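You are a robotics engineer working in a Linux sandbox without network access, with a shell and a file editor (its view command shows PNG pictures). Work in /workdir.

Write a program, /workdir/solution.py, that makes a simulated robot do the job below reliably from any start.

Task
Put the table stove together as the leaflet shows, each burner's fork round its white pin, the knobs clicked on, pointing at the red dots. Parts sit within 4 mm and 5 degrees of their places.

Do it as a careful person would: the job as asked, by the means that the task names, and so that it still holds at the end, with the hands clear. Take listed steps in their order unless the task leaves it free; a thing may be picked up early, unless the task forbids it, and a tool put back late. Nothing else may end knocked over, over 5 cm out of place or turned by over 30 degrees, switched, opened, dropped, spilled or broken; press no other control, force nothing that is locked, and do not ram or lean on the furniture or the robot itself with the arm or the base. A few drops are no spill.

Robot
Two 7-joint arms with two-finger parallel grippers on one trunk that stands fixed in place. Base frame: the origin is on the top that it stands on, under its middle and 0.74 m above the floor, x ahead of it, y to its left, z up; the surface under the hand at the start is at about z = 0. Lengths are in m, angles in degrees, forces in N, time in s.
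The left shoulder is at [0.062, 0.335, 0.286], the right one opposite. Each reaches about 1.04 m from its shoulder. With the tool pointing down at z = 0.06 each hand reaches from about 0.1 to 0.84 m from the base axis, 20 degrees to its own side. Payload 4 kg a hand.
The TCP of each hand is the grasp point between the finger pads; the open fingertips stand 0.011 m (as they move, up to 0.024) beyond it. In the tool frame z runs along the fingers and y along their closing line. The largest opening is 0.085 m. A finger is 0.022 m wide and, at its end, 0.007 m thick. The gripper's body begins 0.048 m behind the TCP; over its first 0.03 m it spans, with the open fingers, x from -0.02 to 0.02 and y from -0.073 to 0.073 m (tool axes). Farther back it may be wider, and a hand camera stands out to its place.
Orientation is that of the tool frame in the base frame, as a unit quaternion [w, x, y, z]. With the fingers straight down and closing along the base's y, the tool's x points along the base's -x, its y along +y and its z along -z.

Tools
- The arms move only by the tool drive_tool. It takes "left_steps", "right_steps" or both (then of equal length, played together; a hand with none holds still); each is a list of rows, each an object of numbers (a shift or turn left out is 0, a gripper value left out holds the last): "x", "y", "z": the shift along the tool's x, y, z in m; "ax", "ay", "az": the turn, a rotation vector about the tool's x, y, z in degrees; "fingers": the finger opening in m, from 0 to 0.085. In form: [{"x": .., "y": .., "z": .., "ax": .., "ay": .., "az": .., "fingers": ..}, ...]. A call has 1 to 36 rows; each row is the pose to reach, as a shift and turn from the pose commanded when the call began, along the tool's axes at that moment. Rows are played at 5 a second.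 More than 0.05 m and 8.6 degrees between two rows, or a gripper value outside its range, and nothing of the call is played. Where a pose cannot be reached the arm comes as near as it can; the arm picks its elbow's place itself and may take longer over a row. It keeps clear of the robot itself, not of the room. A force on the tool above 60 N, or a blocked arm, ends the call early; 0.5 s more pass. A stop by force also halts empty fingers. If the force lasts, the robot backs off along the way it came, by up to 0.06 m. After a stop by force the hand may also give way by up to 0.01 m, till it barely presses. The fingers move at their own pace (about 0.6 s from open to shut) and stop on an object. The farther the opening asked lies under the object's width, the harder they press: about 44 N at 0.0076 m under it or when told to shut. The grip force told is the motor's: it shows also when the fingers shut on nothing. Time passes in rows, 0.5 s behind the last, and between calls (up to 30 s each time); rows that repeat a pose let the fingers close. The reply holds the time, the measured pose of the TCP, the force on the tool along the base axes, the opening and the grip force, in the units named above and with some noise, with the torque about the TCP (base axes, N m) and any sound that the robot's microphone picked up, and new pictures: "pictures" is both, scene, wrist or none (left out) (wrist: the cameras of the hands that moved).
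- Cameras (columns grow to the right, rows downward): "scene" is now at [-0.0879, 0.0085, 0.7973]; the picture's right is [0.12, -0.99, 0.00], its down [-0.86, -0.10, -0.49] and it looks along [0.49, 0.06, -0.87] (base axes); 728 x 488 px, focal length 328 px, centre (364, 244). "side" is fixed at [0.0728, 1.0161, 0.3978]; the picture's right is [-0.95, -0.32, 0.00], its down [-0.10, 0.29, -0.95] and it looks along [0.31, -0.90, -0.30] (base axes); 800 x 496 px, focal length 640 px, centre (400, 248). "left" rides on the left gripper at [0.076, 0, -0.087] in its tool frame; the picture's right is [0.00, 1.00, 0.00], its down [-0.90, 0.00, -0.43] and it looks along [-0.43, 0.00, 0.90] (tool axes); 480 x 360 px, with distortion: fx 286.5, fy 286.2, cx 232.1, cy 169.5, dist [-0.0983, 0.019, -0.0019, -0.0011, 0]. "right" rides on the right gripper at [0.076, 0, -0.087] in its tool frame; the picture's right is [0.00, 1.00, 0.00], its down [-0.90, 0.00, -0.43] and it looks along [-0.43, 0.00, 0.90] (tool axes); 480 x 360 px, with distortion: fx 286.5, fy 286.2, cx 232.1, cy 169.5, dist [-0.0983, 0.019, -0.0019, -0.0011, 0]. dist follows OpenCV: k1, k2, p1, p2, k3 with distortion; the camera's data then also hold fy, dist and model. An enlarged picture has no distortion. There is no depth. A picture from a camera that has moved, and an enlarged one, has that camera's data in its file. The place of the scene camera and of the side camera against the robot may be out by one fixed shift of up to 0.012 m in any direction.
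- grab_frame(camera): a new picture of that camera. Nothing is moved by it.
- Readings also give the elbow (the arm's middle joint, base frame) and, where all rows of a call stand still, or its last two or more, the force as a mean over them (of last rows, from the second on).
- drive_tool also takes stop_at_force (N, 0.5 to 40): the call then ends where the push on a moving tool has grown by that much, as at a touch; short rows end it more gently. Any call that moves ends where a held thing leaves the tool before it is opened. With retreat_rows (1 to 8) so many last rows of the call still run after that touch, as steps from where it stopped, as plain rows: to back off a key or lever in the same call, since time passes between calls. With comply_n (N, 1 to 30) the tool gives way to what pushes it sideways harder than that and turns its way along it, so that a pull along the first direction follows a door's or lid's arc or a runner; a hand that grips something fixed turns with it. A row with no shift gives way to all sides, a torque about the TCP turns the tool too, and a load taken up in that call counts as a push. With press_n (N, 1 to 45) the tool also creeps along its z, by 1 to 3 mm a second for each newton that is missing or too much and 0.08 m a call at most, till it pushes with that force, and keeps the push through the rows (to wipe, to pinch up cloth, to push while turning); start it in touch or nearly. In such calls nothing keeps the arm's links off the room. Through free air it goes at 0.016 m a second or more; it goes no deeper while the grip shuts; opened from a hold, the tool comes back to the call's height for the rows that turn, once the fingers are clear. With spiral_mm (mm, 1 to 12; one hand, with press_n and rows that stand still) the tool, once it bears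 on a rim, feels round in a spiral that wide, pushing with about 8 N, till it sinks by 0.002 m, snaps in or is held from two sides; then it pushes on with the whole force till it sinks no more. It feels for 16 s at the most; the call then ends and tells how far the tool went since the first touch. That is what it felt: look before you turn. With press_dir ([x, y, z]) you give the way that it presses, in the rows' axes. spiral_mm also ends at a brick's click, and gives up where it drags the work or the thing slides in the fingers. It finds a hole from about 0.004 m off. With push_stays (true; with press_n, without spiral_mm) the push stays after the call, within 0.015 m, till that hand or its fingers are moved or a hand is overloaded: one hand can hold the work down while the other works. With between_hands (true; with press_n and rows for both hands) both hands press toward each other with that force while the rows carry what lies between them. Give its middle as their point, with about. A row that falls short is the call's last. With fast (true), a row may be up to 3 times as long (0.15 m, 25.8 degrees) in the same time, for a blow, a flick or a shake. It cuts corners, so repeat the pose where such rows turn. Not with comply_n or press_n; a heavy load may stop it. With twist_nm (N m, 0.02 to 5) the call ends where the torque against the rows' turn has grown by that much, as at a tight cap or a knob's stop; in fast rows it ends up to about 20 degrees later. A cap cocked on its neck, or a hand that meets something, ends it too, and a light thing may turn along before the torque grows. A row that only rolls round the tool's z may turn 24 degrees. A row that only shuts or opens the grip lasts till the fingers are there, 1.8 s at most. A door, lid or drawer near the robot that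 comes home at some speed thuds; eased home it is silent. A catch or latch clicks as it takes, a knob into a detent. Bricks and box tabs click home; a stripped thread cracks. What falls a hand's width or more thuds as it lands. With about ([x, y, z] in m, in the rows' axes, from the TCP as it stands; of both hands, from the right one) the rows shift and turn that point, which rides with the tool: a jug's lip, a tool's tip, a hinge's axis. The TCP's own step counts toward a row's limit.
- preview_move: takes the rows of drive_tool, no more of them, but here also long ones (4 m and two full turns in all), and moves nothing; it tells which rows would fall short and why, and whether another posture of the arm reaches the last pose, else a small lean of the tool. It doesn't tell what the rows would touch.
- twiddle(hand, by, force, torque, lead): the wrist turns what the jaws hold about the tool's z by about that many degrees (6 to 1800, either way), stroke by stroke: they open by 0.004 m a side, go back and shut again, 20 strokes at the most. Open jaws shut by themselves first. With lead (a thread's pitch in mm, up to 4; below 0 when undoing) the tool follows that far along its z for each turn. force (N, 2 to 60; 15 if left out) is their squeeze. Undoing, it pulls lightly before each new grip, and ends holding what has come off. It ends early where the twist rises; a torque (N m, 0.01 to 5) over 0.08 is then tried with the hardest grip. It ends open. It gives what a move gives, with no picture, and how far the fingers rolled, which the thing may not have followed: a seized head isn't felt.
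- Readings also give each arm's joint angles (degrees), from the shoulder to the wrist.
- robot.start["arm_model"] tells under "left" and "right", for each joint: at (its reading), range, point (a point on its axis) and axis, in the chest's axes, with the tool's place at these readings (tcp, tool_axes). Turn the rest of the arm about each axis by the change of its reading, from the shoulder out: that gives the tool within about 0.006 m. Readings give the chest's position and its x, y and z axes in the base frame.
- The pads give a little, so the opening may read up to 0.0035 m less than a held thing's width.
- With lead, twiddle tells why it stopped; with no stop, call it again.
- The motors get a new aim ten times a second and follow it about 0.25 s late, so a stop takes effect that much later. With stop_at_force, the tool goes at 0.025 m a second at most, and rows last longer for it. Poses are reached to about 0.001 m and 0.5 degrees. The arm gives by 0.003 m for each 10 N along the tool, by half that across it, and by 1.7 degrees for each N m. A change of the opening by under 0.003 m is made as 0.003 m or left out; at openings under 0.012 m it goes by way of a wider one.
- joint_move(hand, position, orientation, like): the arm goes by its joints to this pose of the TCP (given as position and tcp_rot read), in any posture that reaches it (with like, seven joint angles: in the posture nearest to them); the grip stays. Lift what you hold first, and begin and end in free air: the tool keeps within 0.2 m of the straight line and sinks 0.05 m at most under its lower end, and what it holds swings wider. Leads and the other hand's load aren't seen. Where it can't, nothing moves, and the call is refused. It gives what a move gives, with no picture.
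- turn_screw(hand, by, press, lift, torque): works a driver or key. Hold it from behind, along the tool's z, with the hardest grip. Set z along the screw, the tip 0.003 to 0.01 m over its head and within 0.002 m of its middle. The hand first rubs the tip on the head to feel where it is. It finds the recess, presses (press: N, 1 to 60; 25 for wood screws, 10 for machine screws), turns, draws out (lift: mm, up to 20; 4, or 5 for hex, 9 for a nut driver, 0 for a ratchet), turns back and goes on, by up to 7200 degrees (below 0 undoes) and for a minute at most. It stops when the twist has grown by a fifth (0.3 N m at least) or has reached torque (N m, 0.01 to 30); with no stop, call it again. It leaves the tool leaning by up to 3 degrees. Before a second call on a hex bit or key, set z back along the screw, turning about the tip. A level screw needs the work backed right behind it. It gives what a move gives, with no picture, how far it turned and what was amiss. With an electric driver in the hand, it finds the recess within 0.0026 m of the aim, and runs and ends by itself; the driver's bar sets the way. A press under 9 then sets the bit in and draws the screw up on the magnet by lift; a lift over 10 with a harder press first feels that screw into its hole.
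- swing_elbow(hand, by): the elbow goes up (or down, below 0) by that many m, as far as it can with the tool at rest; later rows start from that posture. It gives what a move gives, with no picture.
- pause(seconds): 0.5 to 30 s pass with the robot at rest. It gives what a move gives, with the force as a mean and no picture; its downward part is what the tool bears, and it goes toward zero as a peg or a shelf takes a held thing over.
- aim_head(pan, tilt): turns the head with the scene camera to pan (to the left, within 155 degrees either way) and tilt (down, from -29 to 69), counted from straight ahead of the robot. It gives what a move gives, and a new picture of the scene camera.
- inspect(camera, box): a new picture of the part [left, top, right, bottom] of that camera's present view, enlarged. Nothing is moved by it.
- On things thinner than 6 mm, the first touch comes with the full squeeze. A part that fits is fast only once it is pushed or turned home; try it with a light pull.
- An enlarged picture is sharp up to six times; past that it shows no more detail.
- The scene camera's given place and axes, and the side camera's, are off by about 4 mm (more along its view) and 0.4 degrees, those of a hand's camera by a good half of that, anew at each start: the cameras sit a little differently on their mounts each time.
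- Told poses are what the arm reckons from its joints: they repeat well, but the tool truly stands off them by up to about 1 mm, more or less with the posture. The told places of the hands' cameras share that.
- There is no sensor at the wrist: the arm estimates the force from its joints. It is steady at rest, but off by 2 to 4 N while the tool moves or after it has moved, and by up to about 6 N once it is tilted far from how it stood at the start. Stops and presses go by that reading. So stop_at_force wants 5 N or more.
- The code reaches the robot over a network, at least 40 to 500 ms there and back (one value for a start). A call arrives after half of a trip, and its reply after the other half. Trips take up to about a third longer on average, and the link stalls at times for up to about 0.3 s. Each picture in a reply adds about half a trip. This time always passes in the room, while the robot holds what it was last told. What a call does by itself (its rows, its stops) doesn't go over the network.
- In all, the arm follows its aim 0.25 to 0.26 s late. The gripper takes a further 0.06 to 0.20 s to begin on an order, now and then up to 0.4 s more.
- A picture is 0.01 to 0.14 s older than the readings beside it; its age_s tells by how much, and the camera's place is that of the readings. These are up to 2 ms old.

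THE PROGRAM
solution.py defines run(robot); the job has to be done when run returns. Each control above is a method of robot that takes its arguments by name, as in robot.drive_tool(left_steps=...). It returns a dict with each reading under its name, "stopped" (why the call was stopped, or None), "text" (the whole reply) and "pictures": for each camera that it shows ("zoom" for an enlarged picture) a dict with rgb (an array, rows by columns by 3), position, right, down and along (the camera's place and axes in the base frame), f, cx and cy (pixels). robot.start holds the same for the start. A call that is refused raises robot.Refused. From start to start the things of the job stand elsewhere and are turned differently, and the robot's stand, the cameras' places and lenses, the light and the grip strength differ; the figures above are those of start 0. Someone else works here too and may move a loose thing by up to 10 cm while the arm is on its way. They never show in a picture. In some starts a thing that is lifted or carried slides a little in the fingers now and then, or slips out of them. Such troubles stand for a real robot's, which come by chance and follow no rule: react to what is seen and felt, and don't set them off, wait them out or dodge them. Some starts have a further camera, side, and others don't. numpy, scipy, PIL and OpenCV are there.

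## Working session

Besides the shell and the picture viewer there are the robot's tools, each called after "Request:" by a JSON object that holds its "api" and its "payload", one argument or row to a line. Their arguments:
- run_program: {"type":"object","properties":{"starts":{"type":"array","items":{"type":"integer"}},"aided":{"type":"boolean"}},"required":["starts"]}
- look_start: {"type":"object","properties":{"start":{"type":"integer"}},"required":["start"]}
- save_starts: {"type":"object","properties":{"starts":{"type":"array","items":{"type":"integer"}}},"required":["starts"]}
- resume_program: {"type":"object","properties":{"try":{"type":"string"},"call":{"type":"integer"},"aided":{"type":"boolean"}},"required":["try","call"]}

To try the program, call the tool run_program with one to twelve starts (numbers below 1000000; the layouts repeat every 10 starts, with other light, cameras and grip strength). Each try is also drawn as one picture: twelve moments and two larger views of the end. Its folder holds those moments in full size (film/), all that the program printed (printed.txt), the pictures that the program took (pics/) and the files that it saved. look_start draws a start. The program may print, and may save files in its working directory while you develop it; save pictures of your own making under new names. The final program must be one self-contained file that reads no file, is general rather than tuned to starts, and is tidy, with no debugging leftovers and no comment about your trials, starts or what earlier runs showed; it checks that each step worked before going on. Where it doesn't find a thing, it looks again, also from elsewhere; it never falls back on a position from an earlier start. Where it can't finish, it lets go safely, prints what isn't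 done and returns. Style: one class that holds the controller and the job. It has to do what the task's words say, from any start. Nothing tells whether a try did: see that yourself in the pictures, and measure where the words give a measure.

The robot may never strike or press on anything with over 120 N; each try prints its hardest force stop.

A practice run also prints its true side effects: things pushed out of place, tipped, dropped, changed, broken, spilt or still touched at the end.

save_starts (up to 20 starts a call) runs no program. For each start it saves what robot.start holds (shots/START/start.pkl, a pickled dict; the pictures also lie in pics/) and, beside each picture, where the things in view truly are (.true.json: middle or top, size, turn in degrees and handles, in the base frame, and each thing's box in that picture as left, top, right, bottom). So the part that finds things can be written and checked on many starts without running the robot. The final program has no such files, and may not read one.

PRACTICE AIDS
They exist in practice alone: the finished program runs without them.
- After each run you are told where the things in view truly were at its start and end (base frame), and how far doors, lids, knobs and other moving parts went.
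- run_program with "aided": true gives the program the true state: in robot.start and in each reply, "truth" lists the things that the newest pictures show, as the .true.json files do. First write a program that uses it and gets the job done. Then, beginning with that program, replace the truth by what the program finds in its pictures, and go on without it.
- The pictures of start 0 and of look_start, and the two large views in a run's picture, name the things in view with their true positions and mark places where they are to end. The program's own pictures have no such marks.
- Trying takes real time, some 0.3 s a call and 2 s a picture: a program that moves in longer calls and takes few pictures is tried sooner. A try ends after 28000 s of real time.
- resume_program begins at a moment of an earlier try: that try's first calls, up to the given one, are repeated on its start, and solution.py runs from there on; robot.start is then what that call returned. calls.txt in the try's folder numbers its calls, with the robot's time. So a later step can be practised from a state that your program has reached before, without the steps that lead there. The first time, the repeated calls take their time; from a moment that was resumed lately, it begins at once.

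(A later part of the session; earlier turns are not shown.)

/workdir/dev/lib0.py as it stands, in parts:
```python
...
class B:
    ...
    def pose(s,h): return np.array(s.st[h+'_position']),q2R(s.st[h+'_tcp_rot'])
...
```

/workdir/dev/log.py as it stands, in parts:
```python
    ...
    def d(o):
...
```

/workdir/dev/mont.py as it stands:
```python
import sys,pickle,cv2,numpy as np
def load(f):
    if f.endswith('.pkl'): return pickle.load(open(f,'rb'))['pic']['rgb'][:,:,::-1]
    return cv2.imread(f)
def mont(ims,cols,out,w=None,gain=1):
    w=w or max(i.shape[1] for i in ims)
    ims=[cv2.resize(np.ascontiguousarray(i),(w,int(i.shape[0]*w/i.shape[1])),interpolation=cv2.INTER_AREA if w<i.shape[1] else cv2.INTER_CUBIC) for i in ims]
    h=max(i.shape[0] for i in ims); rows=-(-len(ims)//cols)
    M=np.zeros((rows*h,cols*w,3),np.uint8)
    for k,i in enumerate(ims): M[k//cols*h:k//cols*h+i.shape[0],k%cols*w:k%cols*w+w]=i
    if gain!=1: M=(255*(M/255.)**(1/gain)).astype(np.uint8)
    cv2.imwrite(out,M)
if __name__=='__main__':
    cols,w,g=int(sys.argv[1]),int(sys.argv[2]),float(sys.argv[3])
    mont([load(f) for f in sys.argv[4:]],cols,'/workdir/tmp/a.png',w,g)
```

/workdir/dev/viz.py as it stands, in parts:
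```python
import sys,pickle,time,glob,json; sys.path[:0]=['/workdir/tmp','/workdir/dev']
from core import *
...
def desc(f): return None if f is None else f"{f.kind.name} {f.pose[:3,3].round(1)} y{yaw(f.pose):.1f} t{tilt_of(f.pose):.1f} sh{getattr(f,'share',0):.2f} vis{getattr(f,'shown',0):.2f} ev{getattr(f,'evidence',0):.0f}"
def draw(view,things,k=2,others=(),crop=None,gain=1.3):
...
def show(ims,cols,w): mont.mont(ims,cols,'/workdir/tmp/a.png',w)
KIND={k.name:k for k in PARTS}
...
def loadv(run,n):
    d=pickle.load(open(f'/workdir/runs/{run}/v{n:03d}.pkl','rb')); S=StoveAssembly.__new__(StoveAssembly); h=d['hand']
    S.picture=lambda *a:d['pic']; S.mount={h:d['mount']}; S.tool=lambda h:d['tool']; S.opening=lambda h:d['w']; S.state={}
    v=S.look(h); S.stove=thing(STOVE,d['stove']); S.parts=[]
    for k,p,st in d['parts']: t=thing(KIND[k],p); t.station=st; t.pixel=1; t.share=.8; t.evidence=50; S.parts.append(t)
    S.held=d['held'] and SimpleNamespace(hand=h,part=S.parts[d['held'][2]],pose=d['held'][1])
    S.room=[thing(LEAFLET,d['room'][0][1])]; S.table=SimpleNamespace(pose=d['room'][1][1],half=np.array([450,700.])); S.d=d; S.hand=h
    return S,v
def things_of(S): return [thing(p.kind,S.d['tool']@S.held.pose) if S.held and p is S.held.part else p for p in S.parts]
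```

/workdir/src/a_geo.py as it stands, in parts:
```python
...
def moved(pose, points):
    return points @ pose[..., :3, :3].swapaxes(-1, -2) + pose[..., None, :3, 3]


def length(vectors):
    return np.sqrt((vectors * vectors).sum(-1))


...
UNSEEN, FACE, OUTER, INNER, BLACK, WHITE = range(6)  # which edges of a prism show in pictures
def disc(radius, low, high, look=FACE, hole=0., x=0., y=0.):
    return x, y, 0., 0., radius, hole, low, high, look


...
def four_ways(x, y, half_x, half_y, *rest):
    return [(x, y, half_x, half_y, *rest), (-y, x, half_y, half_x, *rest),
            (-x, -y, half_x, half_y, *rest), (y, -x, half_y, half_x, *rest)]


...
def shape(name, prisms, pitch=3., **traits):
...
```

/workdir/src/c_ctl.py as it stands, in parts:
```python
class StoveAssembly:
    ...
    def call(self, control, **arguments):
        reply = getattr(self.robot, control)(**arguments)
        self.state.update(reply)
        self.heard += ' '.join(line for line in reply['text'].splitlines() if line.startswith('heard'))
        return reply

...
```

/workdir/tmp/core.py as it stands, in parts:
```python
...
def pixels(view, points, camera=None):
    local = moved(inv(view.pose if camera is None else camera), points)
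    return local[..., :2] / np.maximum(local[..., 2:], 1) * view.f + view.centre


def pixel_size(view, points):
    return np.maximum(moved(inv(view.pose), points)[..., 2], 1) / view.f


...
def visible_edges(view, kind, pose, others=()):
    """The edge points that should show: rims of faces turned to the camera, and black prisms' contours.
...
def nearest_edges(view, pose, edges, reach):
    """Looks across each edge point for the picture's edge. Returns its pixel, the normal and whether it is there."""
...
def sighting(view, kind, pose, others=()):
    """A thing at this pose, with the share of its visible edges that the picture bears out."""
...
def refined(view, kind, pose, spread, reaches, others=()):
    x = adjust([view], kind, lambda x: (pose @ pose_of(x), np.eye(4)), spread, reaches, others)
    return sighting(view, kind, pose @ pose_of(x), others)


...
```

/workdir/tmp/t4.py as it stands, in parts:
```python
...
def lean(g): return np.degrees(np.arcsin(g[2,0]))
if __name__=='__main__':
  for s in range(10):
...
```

```bash
cd /workdir; cat > dev/brief.sh <<'E'
#!/bin/sh
# usage: brief.sh run [from-call] [to-call]
awk -v a=${2:-0} -v b=${3:-99999} '{c=substr($2,2)+0} c>=a && c<=b' /workdir/runs/$1/log.txt | grep -v -E " look |(travel|slide) .*-> True|fingers .* [1-9][0-9]* +->|> fit_part|take_stock .*\[\] missing \[\]" | sed -E 's/ view//; s/ +/ /g; s/^ ?[0-9]+ //; s/(measure [a-z]+) .* -> /\1 -> /; s/(pick|plan) ([a-z ]+)<[^>]*>[^ ]*/\1 \2/' | cut -c1-190
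E
chmod +x dev/brief.sh; dev/brief.sh 011_start0 140 330 | grep -v find_stove
```

```text
c140 sits_right right drip pan<407.8 42.2 69.9 y6.4 t0.0>s0.90n130 1 -> True drip pan<407.4 42.0 70.4 y6.4 t0.6>s0.87n140
c140 fit_part drip pan 1 -> None 
c140 plan large burner 0 -> plan left c0.9 lean-0 spotNone 
c146 measure left -> True large burner<283.1 464.2 0.0 y69.8 t0.0>s0.98n162
c146 plan large burner 0 -> plan left c0.4 lean-0 spotNone 
c148 measure left -> True large burner<282.9 464.2 0.0 y69.7 t0.0>s0.99n158
c151 fingers left 0 -> None w54.0
c152 find_in_hand -> True large burner<282.6 463.7 0.7 y69.6 t1.1>s0.87n130 change[-0.3 0.6 -0.8][-1.1 0.5 -0.1]
c153 pick large burner 0 -> True 
c157 find_in_hand -> True large burner<225.2 21.1 128.0 y6.9 t0.6>s0.92n129 change[ 0.4 -0.8 -0.1][ 0.2 -0.5 -0.5]
c159 find_in_hand -> True large burner<225.1 21.7 118.1 y6.5 t0.2>s0.81n129 change[ 0.3 -0. -0.4][ 0.2 -0.1 -0.1]
c160 slide left <224.9 22.2 109.3 y-84.3 t0.8> {'stop_at_force': 7} -> False err[ 0. -0.2 5.2] 0.3 q[-60 22 -2 121 3 37 19] F[-1.6, 0.9, -0.9] w54.0
c160 lower <224.9 22.2 113.3 y-84.3 t0.8> large burner True -> True 
c163 set_down 0 -> True 
c164 sits_right left large burner<225.7 21.9 75.9 y6.4 t0.0>s0.99n158 0 -> True large burner<225.7 22.4 76.4 y6.9 t0.7>s0.77n162
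c164 fit_part large burner 0 -> None 
c164 plan small burner 1 -> plan right c0.8 lean-0 spotNone 
c170 measure right -> True small burner<321.7 -399.4 0.0 y76.9 t0.0>s0.97n137
c170 plan small burner 1 -> plan right c0.3 lean-0 spotNone 
c172 measure right -> True small burner<321.5 -399.4 0.0 y76.9 t0.0>s0.97n134
c175 fingers right 0 -> None w42.1
c176 find_in_hand -> True small burner<321.2 -400.2 0.4 y76.9 t0.7>s0.95n106 change[ 0.1 0.8 -0.3][-0.5 -0.4 -0.3]
c177 pick small burner 1 -> True 
c179 find_in_hand -> True small burner<408.2 47.6 121.4 y6.9 t13.0>s0.45n121 change[ 1.1 -0.2 -0.4][-0.1 -0.2 -0.6]
c181 find_in_hand -> True small burner<407.9 43.1 117.4 y6.3 t0.5>s0.75n109 change[-1.2 -0. 1. ][-0.1 -0.4 -0.1]
c183 find_in_hand -> True small burner<407.5 49.9 111.1 y6.3 t14.4>s0.47n121 change[ 0.3 -0.1 -0.4][-0.2 0.4 -0.1]
c184 slide right <407.9 43.1 112.7 y-85.0 t1.1> {'stop_at_force': 7} -> False err[-0.1 0.3 4.2] 0.2 q[ 49 38 -3 89 1 52 132] F[1.2, 0.7, 0.8] w42.1
c184 lower <407.9 43.1 116.7 y-85.0 t1.1> small burner True -> True 
c187 set_down 1 -> True 
c188 sits_right right small burner<408.1 42.4 75.9 y6.2 t0.0>s0.97n134 1 -> True small burner<408.8 42.9 75.9 y6.6 t0.5>s0.64n137
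c188 fit_part small burner 1 -> None 
c188 plan large flame ring 0 -> plan right c0.1 lean-0 spotNone 
c192 measure right -> True large flame ring<224.9 194.2 0.0 y0.0 t0.0>s0.94n102
c192 plan large flame ring 0 -> plan right c0.0 lean-0 spotNone 
c194 measure right -> True large flame ring<224.9 193.9 0.0 y0.0 t0.0>s0.85n102
c197 fingers right 0 -> None w54.0
c198 find_in_hand -> True large flame ring<225.5 194.1 0.5 y-0.1 t0.2>s0.86n87 change[ 0.8 0.3 -0.6][-0.2 0.4 0. ]
c199 pick large flame ring 0 -> True 
c202 find_in_hand -> True large flame ring<226.1 25.3 129.8 y5.1 t18.2>s0.50n88 change[-0. 0.3 0.5][0.1 0.3 0. ]
c204 find_in_hand -> True large flame ring<225.2 21.6 118.0 y6.2 t0.4>s0.71n87 change[ 0.1 -0.4 -0.4][ 0. -0.3 -0. ]
c205 slide right <225.3 21.1 124.2 y66.2 t0.4> {'stop_at_force': 7} -> False err[-0.3 0.3 4.8] 0.4 q[ 63 25 2 112 -1 44 0] F[1.6, 1.7, 1.3] w54.0
c205 lower <225.3 21.1 128.2 y66.2 t0.4> large flame ring True -> True 
c208 set_down 0 -> True 
c209 sits_right right large flame ring<225.7 21.7 99.9 y6.2 t0.0>s0.85n102 0 -> True large flame ring<223.7 21.9 99.9 y6.2 t0.8>s0.85n102
c209 fit_part large flame ring 0 -> None 
c209 plan small flame ring 1 -> plan left c1.9 lean16 spotNone 
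c215 take_stock left -> [gas knob<390.0 -453.3 0.0 y48.9 t0.0>s0.90n80] missing []
c216 measure left -> False small flame ring<164.6 -404.8 0.0 y0.0 t0.0>s0.00n0
c216 lose small flame ring<164.6 -404.8 0.0 y0.0 t0.0>s0.86n77 -> None 
c216 pick small flame ring 1 -> False 
c218 fingers left 85.0 -> None w85.0
c222 search [small flame ring] <164.6 -404.8 0.0 y0.0 t0.0> -> True [drip pan<408.6 41.5 69.9 y6.2 t0.0>s0.90n130,large burner<225.7 21.7 75.9 y6.2 t0.0>s0.99n158,gas knob<196.8 469.3 0.0 y-
c222 plan small flame ring 1 -> plan left c1.2 lean16 spotNone 
c222 travel left <183.8 -385.6 129.1 y-135.0 t16.0> -> False err[ 65.5 14. 164. ] 75.0 q[-77 48 -1 40 7 73 -18] F[0.6, 1.5, -0.9] w85.0
c222 pick small flame ring 1 -> False 
c222 plan small flame ring 1 -> plan left c1.7 lean-16 spotNone 
c226 measure left -> True small flame ring<164.3 -405.1 0.0 y0.0 t0.0>s0.91n77
c226 plan small flame ring 1 -> plan left c1.6 lean-16 spotNone 
c228 measure left -> True small flame ring<163.6 -405.2 0.0 y0.0 t0.0>s0.90n77
c231 fingers left 0 -> None w41.0
c232 find_in_hand -> True small flame ring<164.3 -404.8 1.2 y0.2 t0.4>s0.92n63 change[ 0.4 0.2 -1. ][-0.3 0.1 0.1]
c233 pick small flame ring 1 -> True 
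c236 find_in_hand -> True small flame ring<408.9 41.2 127.0 y-98.9 t0.7>s0.84n62 change[ 0.2 -0.1 0.4][ 0.1 -0.5 -0. ]
c238 find_in_hand -> True small flame ring<408.2 41.7 117.8 y-98.9 t0.1>s0.85n62 change[ 0.1 -0.3 -0.1][-0.1 -0. -0. ]
c239 slide left <407.6 42.3 128.4 y-53.7 t15.5> {'stop_at_force': 7} -> False err[ 0. -0.2 4.8] 0.2 q[-41 40 -2 84 5 71 9] F[-0.9, 0.6, -0.1] w40.7
c239 lower <407.6 42.3 132.4 y-53.7 t15.5> small flame ring True -> True 
c242 set_down 1 -> True 
c243 sits_right left small flame ring<408.4 41.9 99.9 y-98.7 t0.0>s0.90n77 1 -> True small flame ring<408.4 41.7 100.2 y-98.7 t0.8>s0.90n77
c243 fit_part small flame ring 1 -> None 
c243 plan large burner cap 0 -> plan left c0.2 lean-0 spotNone 
c248 measure left -> True large burner cap<653.3 467.5 0.0 y0.0 t0.0>s0.74n62
c248 plan large burner cap 0 -> plan left c0.0 lean-0 spotNone 
c250 measure left -> True large burner cap<653.0 467.8 0.0 y0.0 t0.0>s0.74n62
c253 fingers left 0 -> None w56.2
c254 find_in_hand -> True large burner cap<652.0 467.2 -2.6 y-0.5 t10.7>s0.43n51 change[-0.1 0.3 -0. ][-0.3 -0.4 -0. ]
c255 pick large burner cap 0 -> True 
c259 find_in_hand -> True large burner cap<226.1 22.3 135.4 y-83.5 t1.8>s0.83n47 change[ 0.1 -0.8 1.1][ 0.3 -1.6 0. ]
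c261 find_in_hand -> True large burner cap<225.3 22.1 127.6 y-83.8 t0.3>s0.81n47 change[ 0.1 -0.1 -0.5][ 0. 0.3 -0. ]
c262 slide left <224.8 22.5 136.5 y-68.6 t1.8> {'stop_at_force': 7} -> False err[0.3 0. 2. ] 0.4 q[-60 18 -2 121 0 39 7] F[-0.9, 1.9, -1.1] w56.2
c262 lower <224.8 22.5 140.5 y-68.6 t1.8> large burner cap True -> True 
c265 set_down 0 -> True 
c266 sits_right left large burner cap<225.6 21.9 112.9 y-83.6 t0.0>s0.74n62 0 -> True large burner cap<225.6 21.2 111.3 y-83.6 t1.2>s0.95n62
c266 fit_part large burner cap 0 -> None 
c266 plan small burner cap 1 -> plan right c0.6 lean-0 spotNone 
c272 measure right -> False small burner cap<576.1 -462.3 0.0 y0.0 t0.0>s0.55n49
c272 lose small burner cap<573.2 -460.6 0.0 y0.0 t0.0>s0.65n49 -> None 
c272 pick small burner cap 1 -> False 
c274 fingers right 85.0 -> None w85.0
c278 take_stock right -> [gas knob<390.5 -453.0 0.0 y48.2 t0.0>s0.96n78] missing [small burner cap]
c283 search [small burner cap] <573.2 -460.6 0.0 y0.0 t0.0> -> True [drip pan<408.5 42.3 69.9 y6.4 t0.0>s0.90n130,large burner<225.6 21.9 75.9 y6.4 t0.0>s0.99n158,gas knob<196.8 469.3 0.0 y-
c283 plan small burner cap 1 -> plan right c0.1 lean-0 spotNone 
c287 measure right -> False small burner cap<576.0 -462.2 0.0 y0.0 t0.0>s0.54n50
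c287 lose small burner cap<573.2 -460.7 0.0 y0.0 t0.0>s0.72n50 -> None 
c287 pick small burner cap 1 -> False 
c289 fingers right 85.0 -> None w85.0
c293 take_stock right -> [gas knob<390.4 -453.6 0.0 y49.0 t0.0>s0.75n76] missing []
c293 search [small burner cap] <573.2 -460.7 0.0 y0.0 t0.0> -> True [drip pan<408.5 42.3 69.9 y6.4 t0.0>s0.90n130,large burner<225.6 21.9 75.9 y6.4 t0.0>s0.99n158,gas knob<196.8 469.3 0.0 y-
c293 plan small burner cap 1 -> plan right c0.1 lean-0 spotNone 
c296 pick small burner cap 1 -> False 
c296 plan small burner cap 1 -> plan right c0.0 lean-0 spotNone 
c299 measure right -> True small burner cap<573.3 -460.6 0.0 y0.0 t0.0>s0.65n49
c299 plan small burner cap 1 -> plan right c0.0 lean-0 spotNone 
c301 measure right -> True small burner cap<573.2 -460.4 0.0 y0.0 t0.0>s0.67n49
c304 fingers right 0 -> None w43.6
c305 find_in_hand -> True small burner cap<570.2 -460.0 -2.3 y0.2 t6.1>s0.71n38 change[-2.7 0.7 2.3][-0. 6.1 -0.1]
c306 pick small burner cap 1 -> True 
c309 find_in_hand -> True small burner cap<408.4 42.8 136.9 y36.4 t7.9>s0.95n37 change[0.2 0.2 0.4][-0.1 -7.9 -0. ]
c311 find_in_hand -> True small burner cap<408.3 42.4 127.9 y36.5 t0.8>s0.73n37 change[ 0.7 -0. -1. ][-0.1 0.8 -0. ]
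c313 find_in_hand -> True small burner cap<405.4 41.2 124.4 y36.6 t5.9>s0.72n39 change[-3.1 0.1 2.1][ 0.1 5.9 -0. ]
c315 slide right <414.5 45.9 141.3 y21.2 t4.9> {'stop_at_force': 7} -> False err[-0.1 -0.2 7.5] 0.3 q[45 39 0 80 2 65 23] F[1.1, 0.2, 1.8] w43.6
c315 lower <414.5 45.9 145.3 y21.2 t4.9> small burner cap True -> False 
c318 find_in_hand -> True small burner cap<407.2 42.6 136.0 y51.4 t9.9>s0.74n38 change[ 0.4 -0.5 1. ][ 0.3 -10. 0. ]
c320 find_in_hand -> True small burner cap<409.2 42.9 131.6 y51.9 t12.6>s0.73n37 change[ 2.1 0.1 -3.9][-0.1 12.5 -0. ]
c322 find_in_hand -> True small burner cap<404.0 40.3 122.6 y52.8 t24.2>s0.44n41 change[-0.3 0.3 1.1][-0.2 -0.1 -0. ]
c324 slide right <412.6 46.9 139.4 y36.2 t7.4> {'stop_at_force': 7} -> False err[ 0.1 -0. 3.6] 0.2 q[46 42 1 77 1 69 10] F[1.4, 1.1, 0.9] w43.6
c324 lower <412.6 46.9 143.4 y36.2 t7.4> small burner cap True -> True 
c327 set_down 1 -> True 
c328 sits_right right small burner cap<407.9 42.2 112.9 y51.3 t0.0>s0.67n49 1 -> True small burner cap<409.3 43.6 111.6 y51.3 t0.9>s0.94n49
c328 fit_part small burner cap 1 -> None 
c328 plan pan support 0 -> plan right c0.3 lean-0 spotNone 
c328 plan pan support 0 -> plan left c0.6 lean-0 spotNone 
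c328 plan pan support 0 -> plan right c0.3 lean-0 spotNone 
```

```bash
cd /workdir; dev/brief.sh 011_start0 331 | grep -v find_stove; grep "^ *[0-9]* c91 search" runs/011_start0/log.txt | cut -c160-
```

```text
c332 measure right -> True pan support<581.3 -305.2 0.0 y3.0 t0.0>s0.88n221
c332 plan pan support 0 -> plan right c0.1 lean-0 spotNone 
c334 measure right -> True pan support<581.3 -305.2 0.0 y3.0 t0.0>s0.70n197
c337 fingers right 0 -> None w4.7
c338 find_in_hand -> True pan support<581.4 -305.6 2.2 y2.7 t0.1>s0.74n173 change[ 1.1 0.6 -2.5][-0.1 0.1 0. ]
c339 pick pan support 0 -> True 
c344 find_in_hand -> True pan support<224.4 20.6 96.0 y96.1 t0.3>s0.75n171 change[-1. -0.5 0. ][ 0.1 -0.1 0.2]
c346 find_in_hand -> True pan support<224.7 21.0 86.4 y96.6 t0.1>s0.76n170 change[-0.7 -0.3 0.1][-0. -0.1 -0.2]
c347 slide right <221.6 61.3 150.2 y96.5 t0.1> {'stop_at_force': 7} -> False err[0. 0.3 6.1] 0.2 q[ 66 26 2 104 -1 51 -28] F[1.5, 1.0, -2.1] w4.7
c347 lower <221.6 61.3 154.2 y96.5 t0.1> pan support True -> True 
c350 set_down 0 -> True 
c351 sits_right right pan support<225.9 21.1 69.9 y96.4 t0.0>s0.70n197 0 -> True pan support<225.6 21.7 70.6 y96.6 t0.3>s0.85n180
c351 fit_part pan support 0 -> None 
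c351 plan pan support 1 -> plan left c0.6 lean-0 spotNone 
c357 measure left -> True pan support<457.3 377.5 0.0 y-3.9 t0.0>s0.80n204
c357 plan pan support 1 -> plan left c0.0 lean-0 spotNone 
c359 measure left -> False pan support<457.7 377.9 0.0 y-4.1 t0.0>s0.51n200
c360 pick pan support 1 -> False 
c360 plan pan support 1 -> plan left c0.0 lean-0 spotNone 
c363 measure left -> True pan support<457.5 377.5 0.0 y-4.0 t0.0>s0.83n202
c363 plan pan support 1 -> plan left c0.0 lean-0 spotNone 
c365 measure left -> False pan support<457.5 377.6 0.0 y-4.0 t0.0>s0.48n201
c366 pick pan support 1 -> False 
c366 plan pan support 1 -> plan left c0.0 lean-0 spotNone 
c369 measure left -> True pan support<457.5 377.5 0.0 y-3.9 t0.0>s0.80n204
c369 plan pan support 1 -> plan left c0.0 lean-0 spotNone 
c371 measure left -> False pan support<457.7 377.5 0.0 y-4.1 t0.0>s0.47n199
c372 pick pan support 1 -> False 
c372 plan pan support 1 -> plan left c0.0 lean-0 spotNone 
c375 measure left -> True pan support<457.4 377.3 0.0 y-3.9 t0.0>s0.82n203
c375 plan pan support 1 -> plan left c0.0 lean-0 spotNone 
c377 measure left -> False pan support<457.6 377.7 0.0 y-4.1 t0.0>s0.50n199
c378 pick pan support 1 -> False 
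c378 plan pan support 1 -> plan left c0.0 lean-0 spotNone 
c381 measure left -> True pan support<457.5 377.6 0.0 y-4.2 t0.0>s0.76n204
c381 plan pan support 1 -> plan left c0.0 lean-0 spotNone 
c383 measure left -> False pan support<457.6 377.6 0.0 y-4.1 t0.0>s0.48n199
c384 pick pan support 1 -> False 
c384 plan pan support 1 -> plan left c0.0 lean-0 spotNone 
c387 measure left -> True pan support<457.2 377.3 0.0 y-4.2 t0.0>s0.75n203
c387 plan pan support 1 -> plan left c0.0 lean-0 spotNone 
c389 measure left -> False pan support<457.5 377.9 0.0 y-4.1 t0.0>s0.47n201
c390 pick pan support 1 -> False 
c390 plan pan support 1 -> plan left c0.0 lean-0 spotNone 
c393 measure left -> True pan support<457.2 377.5 0.0 y-4.2 t0.0>s0.73n204
c393 plan pan support 1 -> plan left c0.0 lean-0 spotNone 
c395 measure left -> False pan support<457.7 377.5 0.0 y-4.1 t0.0>s0.51n201
c396 pick pan support 1 -> False 
c396 plan pan support 1 -> plan left c0.0 lean-0 spotNone 
c399 measure left -> True pan support<457.5 377.4 0.0 y-4.0 t0.0>s0.79n202
c399 plan pan support 1 -> plan left c0.0 lean-0 spotNone 
c401 measure left -> False pan support<457.7 377.6 0.0 y-4.2 t0.0>s0.41n199
c402 pick pan support 1 -> False 
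se [drip pan<232.8 306.8 0.0 y0.0 t0.0>s1.00n140,large burner<283.8 464.4 0.0 y69.5 t0.0>s0.81n172,gas knob<196.8 469.3 0.0 y-128.7 t0.0>s0.90n88,pan support<581.9 -305.4 0.0 y3.2 t0.0>s0.76n235,small burner<322.1 -399.5 0.0 y76.2 t0.0>s0.79n143,small flame ring<164.6 -404.8 0.0 y0.0 t0.0>s0.86n77,gas knob<390.7 -453.2 0.0 y46.8 t0.0>s0.84n95,small burner cap<573.8 -460.5 0.0 y0.0 t0.0>s0.88n48,pan support<457.6 376.9 0.0 y-4.2 t0.0>s0.73n290,knob ring<406.3 199.1 0.0 y0.0 t0.0>s0.75n107,drip pan<280.3 -243.4 0.0 y0.0 t0.0>s0.82n121,large burner cap<653.7 467.2 0.0 y0.0 t0.0>s0.89n62,knob ring<402.4 -315.7 0.0 y0.0 t0.0>s0.71n107]
```

```bash
cd /workdir; cat > dev/ov.py <<'E'
# usage: ov.py run cols width crop  call[:part-substring] ...
import sys; sys.path.insert(0,'/workdir/dev')
from viz import *
import re
def pics(run):
    return {int(m[1]):int(m[2]) for m in re.finditer(r' c(\d+) +look \w+ (\d+)',open(f'/workdir/runs/{run}/log.txt').read())}
def at(run,c):
    P=pics(run); return loadv(run,P[max(k for k in P if k<=c)])
if __name__=='__main__':
    run,cols,w,crop=sys.argv[1],*map(int,sys.argv[2:5]); ims=[]
    for a in sys.argv[5:]:
        c,_,name=a.partition(':'); S,v=at(run,int(c)); T=things_of(S)
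        if name:
            tool=S.d['tool']; sel=sorted([t for t in T if name.replace('_',' ') in t.kind.name],key=lambda t:length(t.pose[:3,3]-tool[:3,3]))[:1]
            print(a,desc(sighting(v,sel[0].kind,sel[0].pose)))
            ims.append(draw(v,sel,max(3,round(w/crop/2)) if crop else 3,crop=crop*max(3,round(w/crop/2)) if crop else None,gain=1.8))
        else: ims.append(draw(v,T+[S.stove],2))
    show(ims,cols,w)
E
python3 dev/ov.py 011_start0 4 480 55 250:large_burner_cap 254:large_burner_cap 261:large_burner_cap 266:large_burner_cap 272:small_burner_cap 301:small_burner_cap 305:small_burner_cap 313:small_burner_cap
```

```text
250:large_burner_cap large burner cap [653.3 467.5   0. ] y0.0 t0.0 sh0.67 vis1.00 ev41
254:large_burner_cap large burner cap [652.8 468.1  -0.2] y-0.2 t0.3 sh0.67 vis0.92 ev31
261:large_burner_cap large burner cap [225.2  22.1 127.1] y-83.8 t0.1 sh0.85 vis0.92 ev57
266:large_burner_cap large burner cap [225.6  21.9 112.9] y-83.6 t0.0 sh0.56 vis1.00 ev21
272:small_burner_cap small burner cap [ 573.2 -460.6    0. ] y0.0 t0.0 sh0.63 vis1.00 ev27
301:small_burner_cap small burner cap [ 573.3 -460.6    0. ] y0.0 t0.0 sh0.65 vis1.00 ev30
305:small_burner_cap small burner cap [ 573. -460.   -0.] y0.1 t0.0 sh0.58 vis0.90 ev14
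313:small_burner_cap small burner cap [408.3  42.5 126.6] y36.5 t0.0 sh0.70 vis0.90 ev28
```

View /workdir/tmp/a.png

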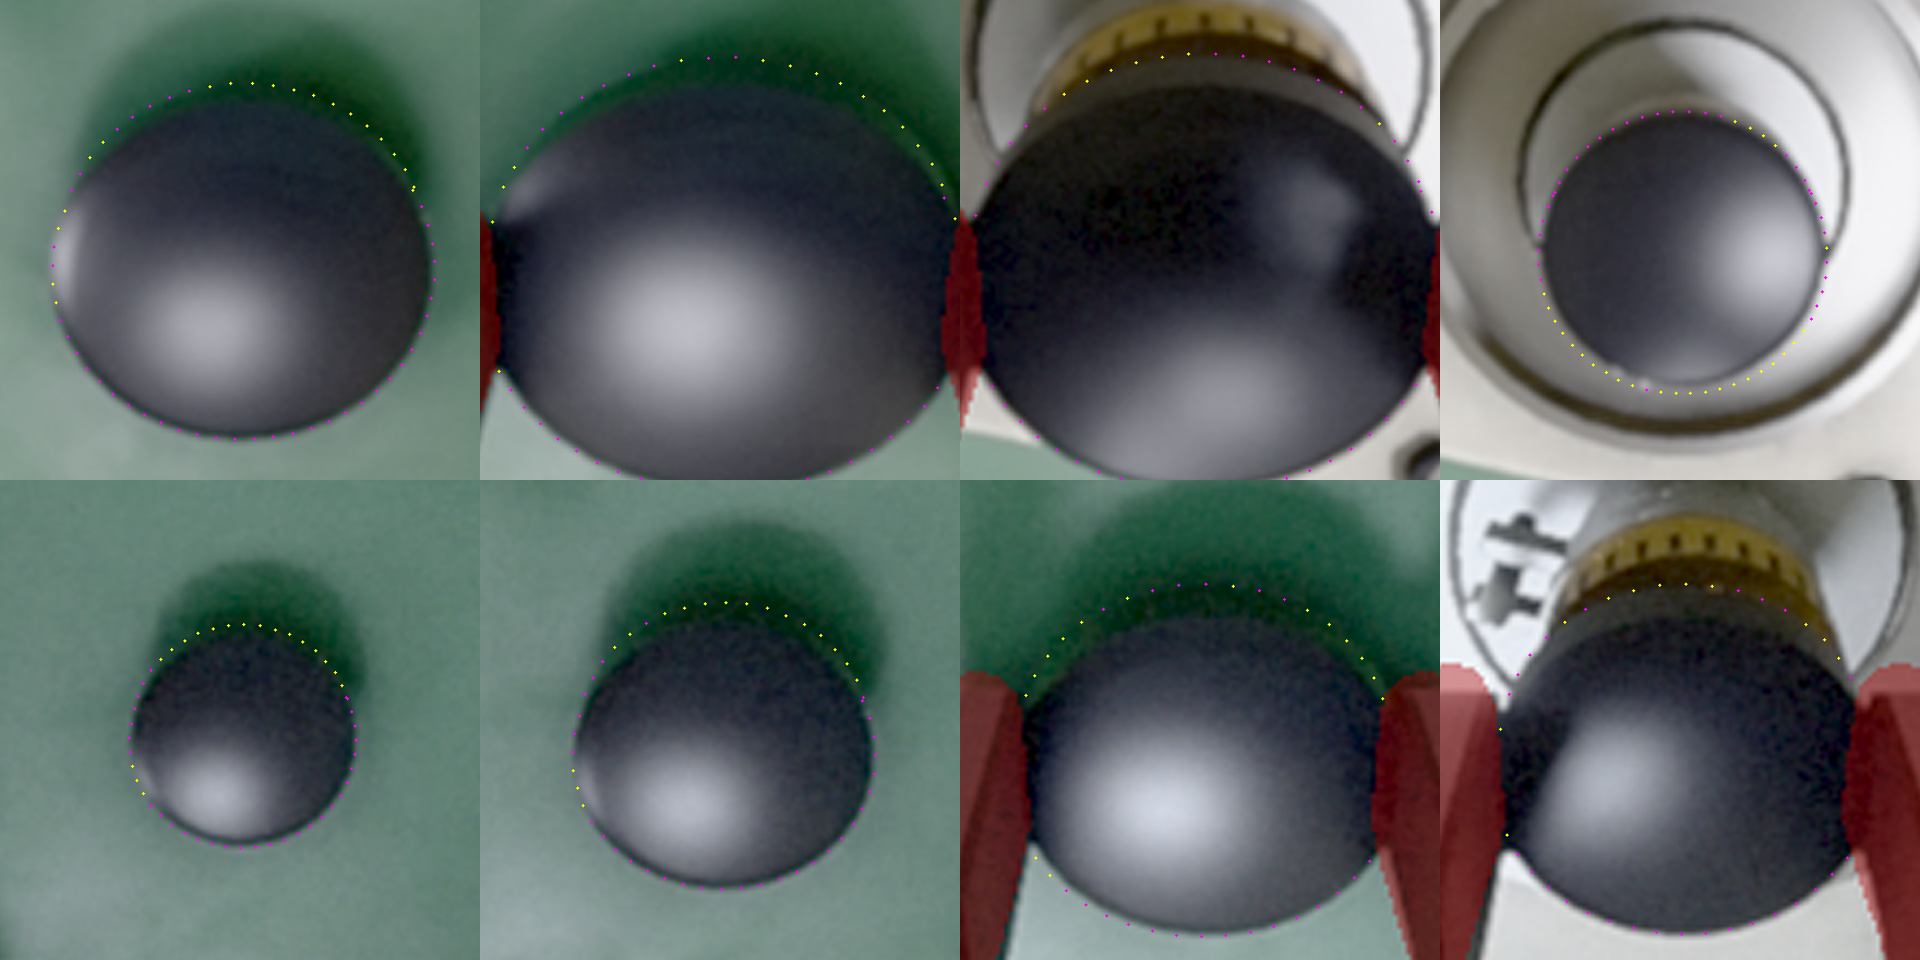

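```bash
cd /workdir; python3 - <<'E'
import pickle
d=pickle.load(open('runs/011_start0/v030.pkl','rb')); print(d['truth'][:3] if d['truth'] else None)
E
python3 dev/ov.py 011_start0 2 980 0 334:support 359:support 346:support 351:support; ls runs/011_start0 | head -5; du -sh runs/011_start0; df -h /workdir | tail -1
```

```text
[{'name': 'table stove', 'centre': [0.329, -0.001, 0.057], 'size': [0.398, 0.25, 0.113], 'yaw': 6.0, 'tilt': 0, 'foot_top_z': [0.0, 0.113]}, {'name': 'drip pan', 'centre': [0.231, 0.308, 0.008], 'size': [0.13, 0.13, 0.016], 'yaw': -85.0, 'tilt': 0, 'foot_top_z': [0.0, 0.016]}, {'name': 'large burner', 'centre': [0.277, 0.467, 0.016], 'size': [0.054, 0.065, 0.031], 'yaw': 70.0, 'tilt': 0, 'foot_top_z': [0.0, 0.031]}]
334:support pan support [ 581.3 -305.2    0. ] y3.0 t0.0 sh0.71 vis0.72 ev308
359:support pan support [457.3 377.5   0. ] y-3.9 t0.0 sh0.40 vis0.69 ev-60
346:support pan support [224.9  21.7  86.5] y96.4 t0.2 sh0.66 vis0.61 ev247
351:support pan support [225.9  21.1  69.9] y96.4 t0.0 sh0.82 vis0.86 ev555
calls.txt
film
film.png
log.txt
pics
129M	runs/011_start0
/dev/vda        252G  1.8G   80G   3% /
```

View /workdir/tmp/a.png

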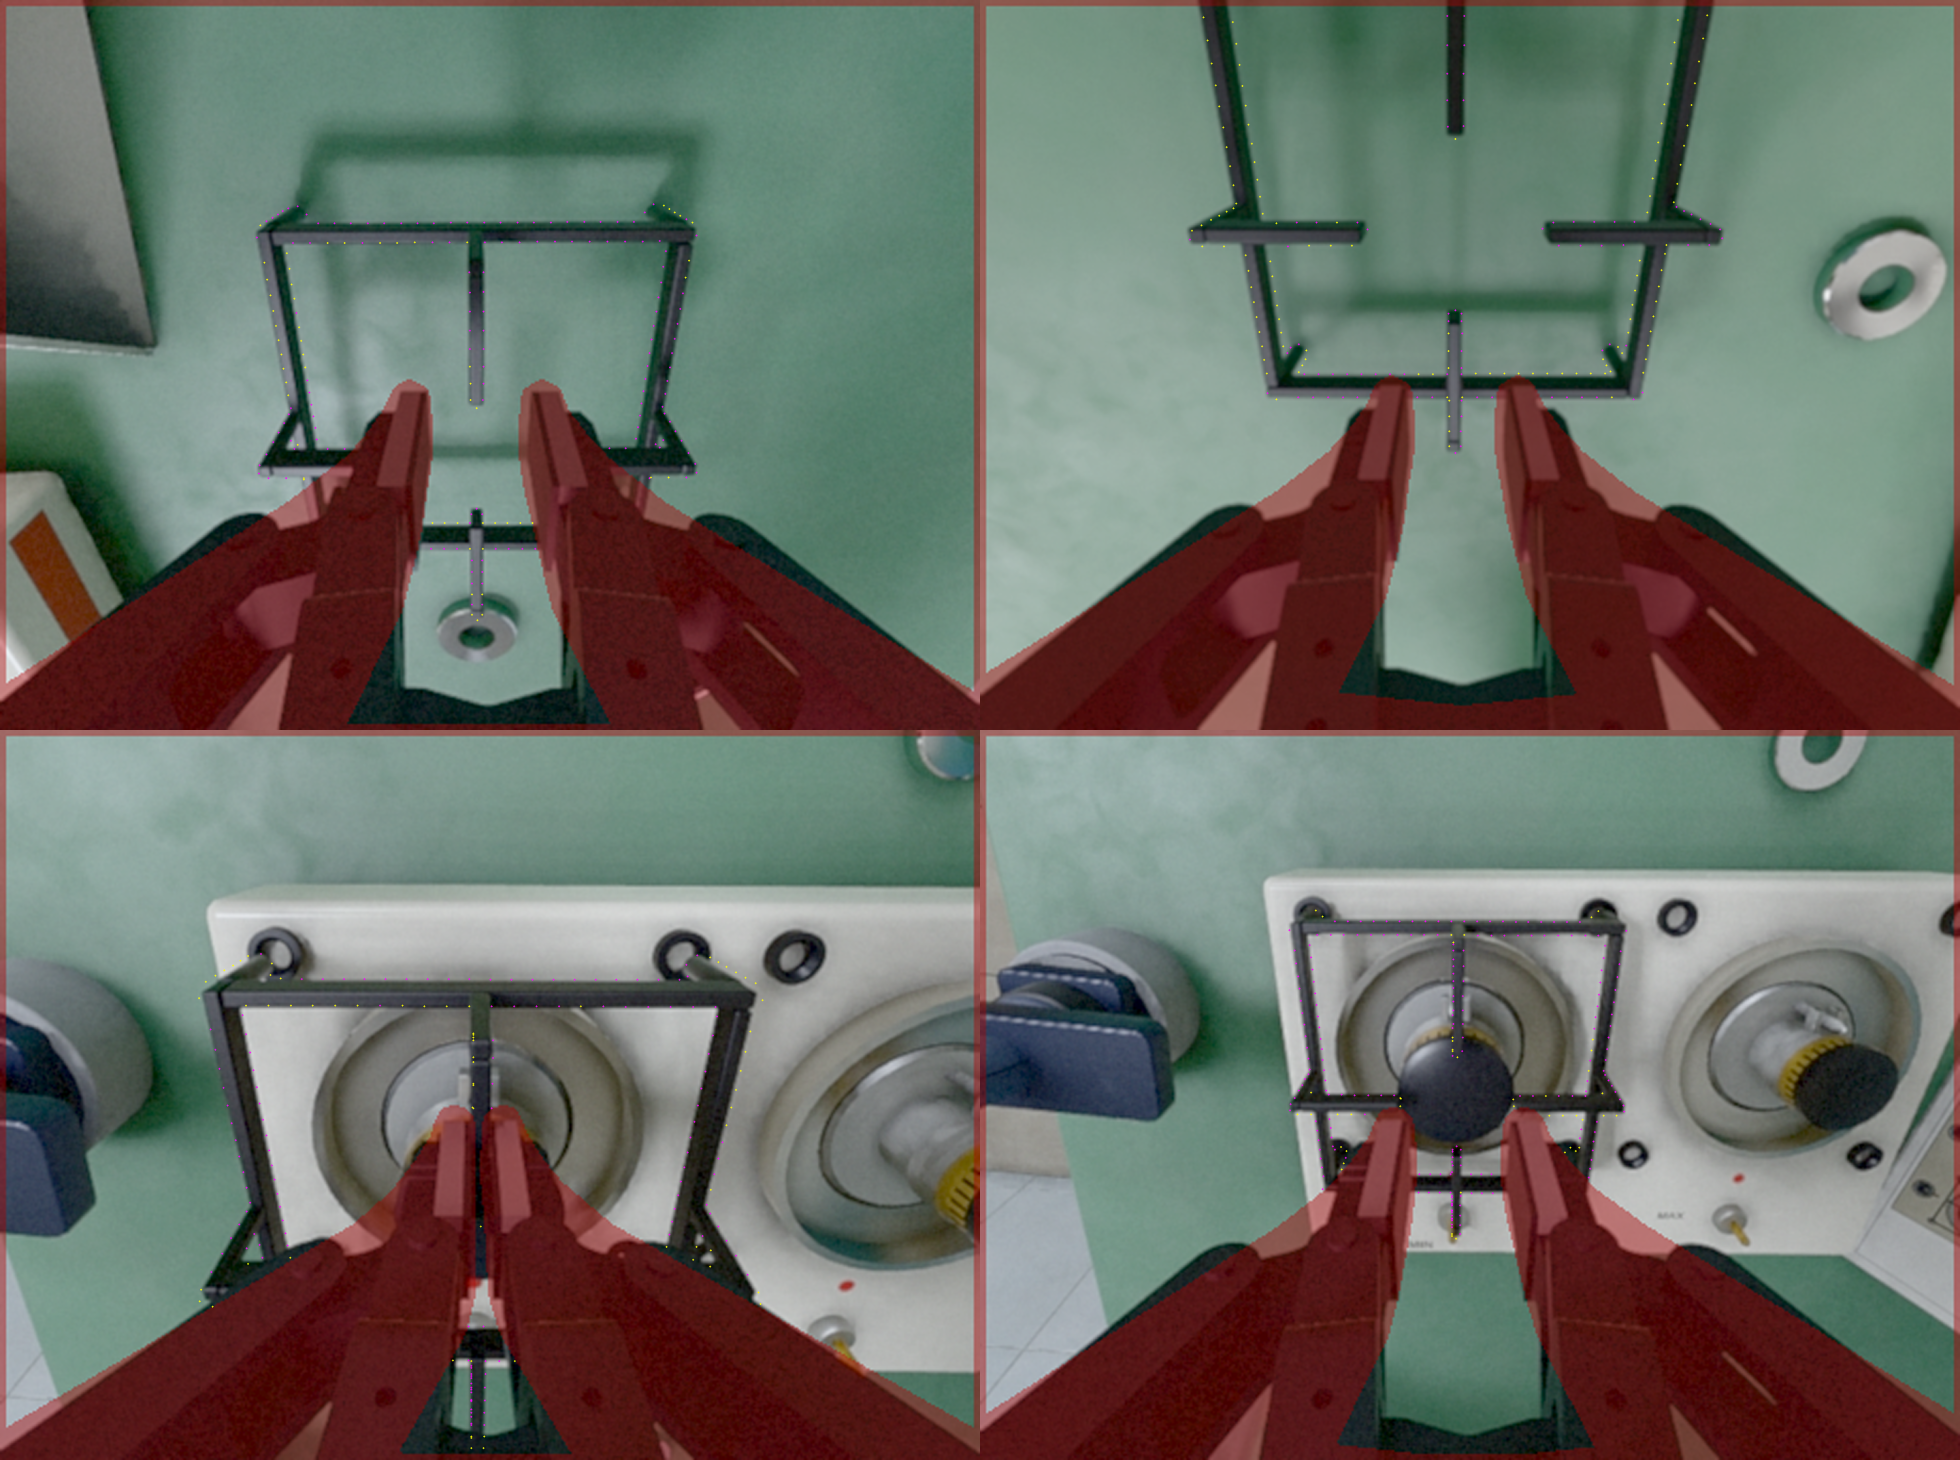

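```bash
cd /workdir; cat > dev/tune.py <<'E'
import sys; sys.path.insert(0,'/workdir/dev')
from viz import *
from ov import pics
def data(runs,name,maxpx=.9,fitted=True):
    out=[]
    for run in runs:
      for c,n in pics(run).items():
        d=pickle.load(open(f'/workdir/runs/{run}/v{n:03d}.pkl','rb'))
        if not any(name in k for k,_,_ in d['parts']): continue
        S=None
        for i,(k,p,st) in enumerate(d['parts']):
            if name not in k or (d['held'] and d['held'][2]==i) or (st is not None and not fitted): continue
            if length(p[:3,3]-d['tool'][:3,3])>330: continue
            if S is None: S,v=loadv(run,n); T=things_of(S)
            oth=[t for j,t in enumerate(T) if j!=i]+[S.stove]+S.room
            f=sighting(v,KIND[k],p,oth)
            if f.count>8 and f.pixel<maxpx and f.shown>.55:
                oth=[o for o in oth if length(o.pose[:3,3]-p[:3,3])<260]
                out.append(SimpleNamespace(view=v,name=k,pose=p,others=oth,tag=f'{run[:3]}c{c}',st=st,px=f.pixel))
    return out
def soft(v,k,p,oth):
    e=visible_edges(v,k,p,oth)
    if len(e[0])<8: return 0
    px=np.median(pixel_size(v,moved(p,e[0]))); s,_,th=nearest_edges(v,p,e,max(1/px,1.5))
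    return np.mean(th*np.exp(-(length(s-pixels(v,moved(p,e[0])))/max(.5/px,.8))**2))
def tune(D,make,P,step,rounds=3):
    P=dict(P)
    def kinds(P): return {n:make(n,**P) for n in {d.name for d in D}}
    for r in range(rounds):
        K=kinds(P)
        for d in D:
            k=K[d.name]; f=refined(d.view,k,d.pose,(1.5,1.5,.3,0,0,2*bool(KIND[d.name].fold)),(2,1.2,.8),d.others); d.fit=f.pose; d.share=f.share
        print('share',np.mean([d.share for d in D]).round(3),'low',np.sort([d.share for d in D])[:5].round(2).tolist(),{k:round(v,2) for k,v in P.items()},flush=True)
        if r==rounds-1: break
        def score(P): K=kinds(P); return np.mean([soft(d.view,K[d.name],d.fit,d.others) for d in D])
        best=score(P)
        for key in P:
            for mult in (2,1):
              for sg in (1,-1):
                while True:
                    Q={**P,key:P[key]+sg*mult*step.get(key,.25)}; s=score(Q)
                    if s>best+.0005: best,P=s,Q
                    else: break
    return P
E
cat > tmp/u1.py <<'E'
import sys; sys.path.insert(0,'/workdir/dev')
from tune import *
D=data(['011_start0'],'cap'); print(len(D),[(d.tag[3:],d.st) for d in D])
def mk(n,dr,lo,hi,z2,z3):
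    r=(28 if 'large' in n else 22)+dr
    return shape(n,[disc(r,lo,max(hi,lo+.1),BLACK),disc(.85*r,hi,z2,BLACK),disc(.6*r,z2,z3,BLACK)])
tune(D,mk,dict(dr=0,lo=10,hi=11,z2=13,z3=15),dict(lo=.5,hi=.5,z2=.5,z3=.5),4)
def mk2(n,dr,hi):
    r=(28 if 'large' in n else 22)+dr
    return shape(n,[disc(r,6,hi,FACE)])
tune(D,mk2,dict(dr=0,hi=11),dict(hi=.5),4)
E
cat > tmp/u2.py <<'E'
import sys; sys.path.insert(0,'/workdir/dev')
from tune import *
D=data(['011_start0'],'support'); D=D[:8]+D[8::3]; print(len(D),[(d.tag[3:],d.st) for d in D])
def mk(n,a,t,lo,hi,leg,post,f0,f1,ft,tip):
    return shape(n,four_ways(a,0,t,a,0,0,lo,hi,BLACK)+four_ways(a,a,leg,leg,0,0,0,hi,BLACK)+four_ways(a,0,post,ft,0,0,hi,f0,BLACK)+four_ways((a+post+tip)/2,0,(a+post-tip)/2,ft,0,0,f0,f1,BLACK),6.)
tune(D,mk,dict(a=72,t=2,lo=28,hi=37,leg=2.5,post=2,f0=64,f1=74,ft=2,tip=26),dict(lo=.5,hi=.5,f0=.5,f1=.5,tip=.5),4)
E
(time python3 tmp/u1.py > tmp/u1.out 2>&1 &) ; time python3 tmp/u2.py; cat tmp/u1.out
```

```text
10 [('c52', None), ('c63', None), ('c76', None), ('c334', None), ('c359', None), ('c365', None), ('c371', None), ('c377', None), ('c383', None), ('c401', None)]
share 0.69 low [0.63, 0.67, 0.67, 0.67, 0.67] {'a': 72, 't': 2, 'lo': 28, 'hi': 37, 'leg': 2.5, 'post': 2, 'f0': 64, 'f1': 74, 'ft': 2, 'tip': 26}
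share 0.957 low [0.87, 0.92, 0.95, 0.97, 0.97] {'a': 72, 't': 2, 'lo': 28, 'hi': 40.0, 'leg': 2.0, 'post': 1.75, 'f0': 63.5, 'f1': 74, 'ft': 2.25, 'tip': 26}
share 0.957 low [0.87, 0.92, 0.95, 0.97, 0.97] {'a': 72, 't': 2, 'lo': 28, 'hi': 40.0, 'leg': 2.0, 'post': 1.75, 'f0': 63.5, 'f1': 74, 'ft': 2.25, 'tip': 26}
share 0.957 low [0.87, 0.92, 0.95, 0.97, 0.97] {'a': 72, 't': 2, 'lo': 28, 'hi': 40.0, 'leg': 2.0, 'post': 1.75, 'f0': 63.5, 'f1': 74, 'ft': 2.25, 'tip': 26}
14 [('c76', None), ('c247', None), ('c248', None), ('c250', None), ('c266', 0), ('c271', None), ('c272', None), ('c286', None), ('c287', None), ('c296', None), ('c298', None), ('c299', None), ('c301', None), ('c328', 1)]
share 0.704 low [0.55, 0.6, 0.62, 0.65, 0.66] {'dr': 0, 'lo': 10, 'hi': 11, 'z2': 13, 'z3': 15}
share 0.757 low [0.68, 0.68, 0.7, 0.71, 0.71] {'dr': 0.25, 'lo': 10.5, 'hi': 10.0, 'z2': 13, 'z3': 15}
share 0.757 low [0.68, 0.68, 0.7, 0.71, 0.71] {'dr': 0.25, 'lo': 10.5, 'hi': 10.0, 'z2': 13, 'z3': 15}
share 0.757 low [0.68, 0.68, 0.7, 0.71, 0.71] {'dr': 0.25, 'lo': 10.5, 'hi': 10.0, 'z2': 13, 'z3': 15}
share 0.811 low [0.67, 0.74, 0.76, 0.78, 0.79] {'dr': 0, 'hi': 11}
share 0.833 low [0.7, 0.78, 0.8, 0.83, 0.83] {'dr': 0.25, 'hi': 11}
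share 0.833 low [0.7, 0.78, 0.8, 0.83, 0.83] {'dr': 0.25, 'hi': 11}
share 0.833 low [0.7, 0.78, 0.8, 0.83, 0.83] {'dr': 0.25, 'hi': 11}
real	0m16.392s
user	0m14.194s
sys	0m1.876s

real	0m22.734s
user	0m20.766s
sys	0m1.636s
```

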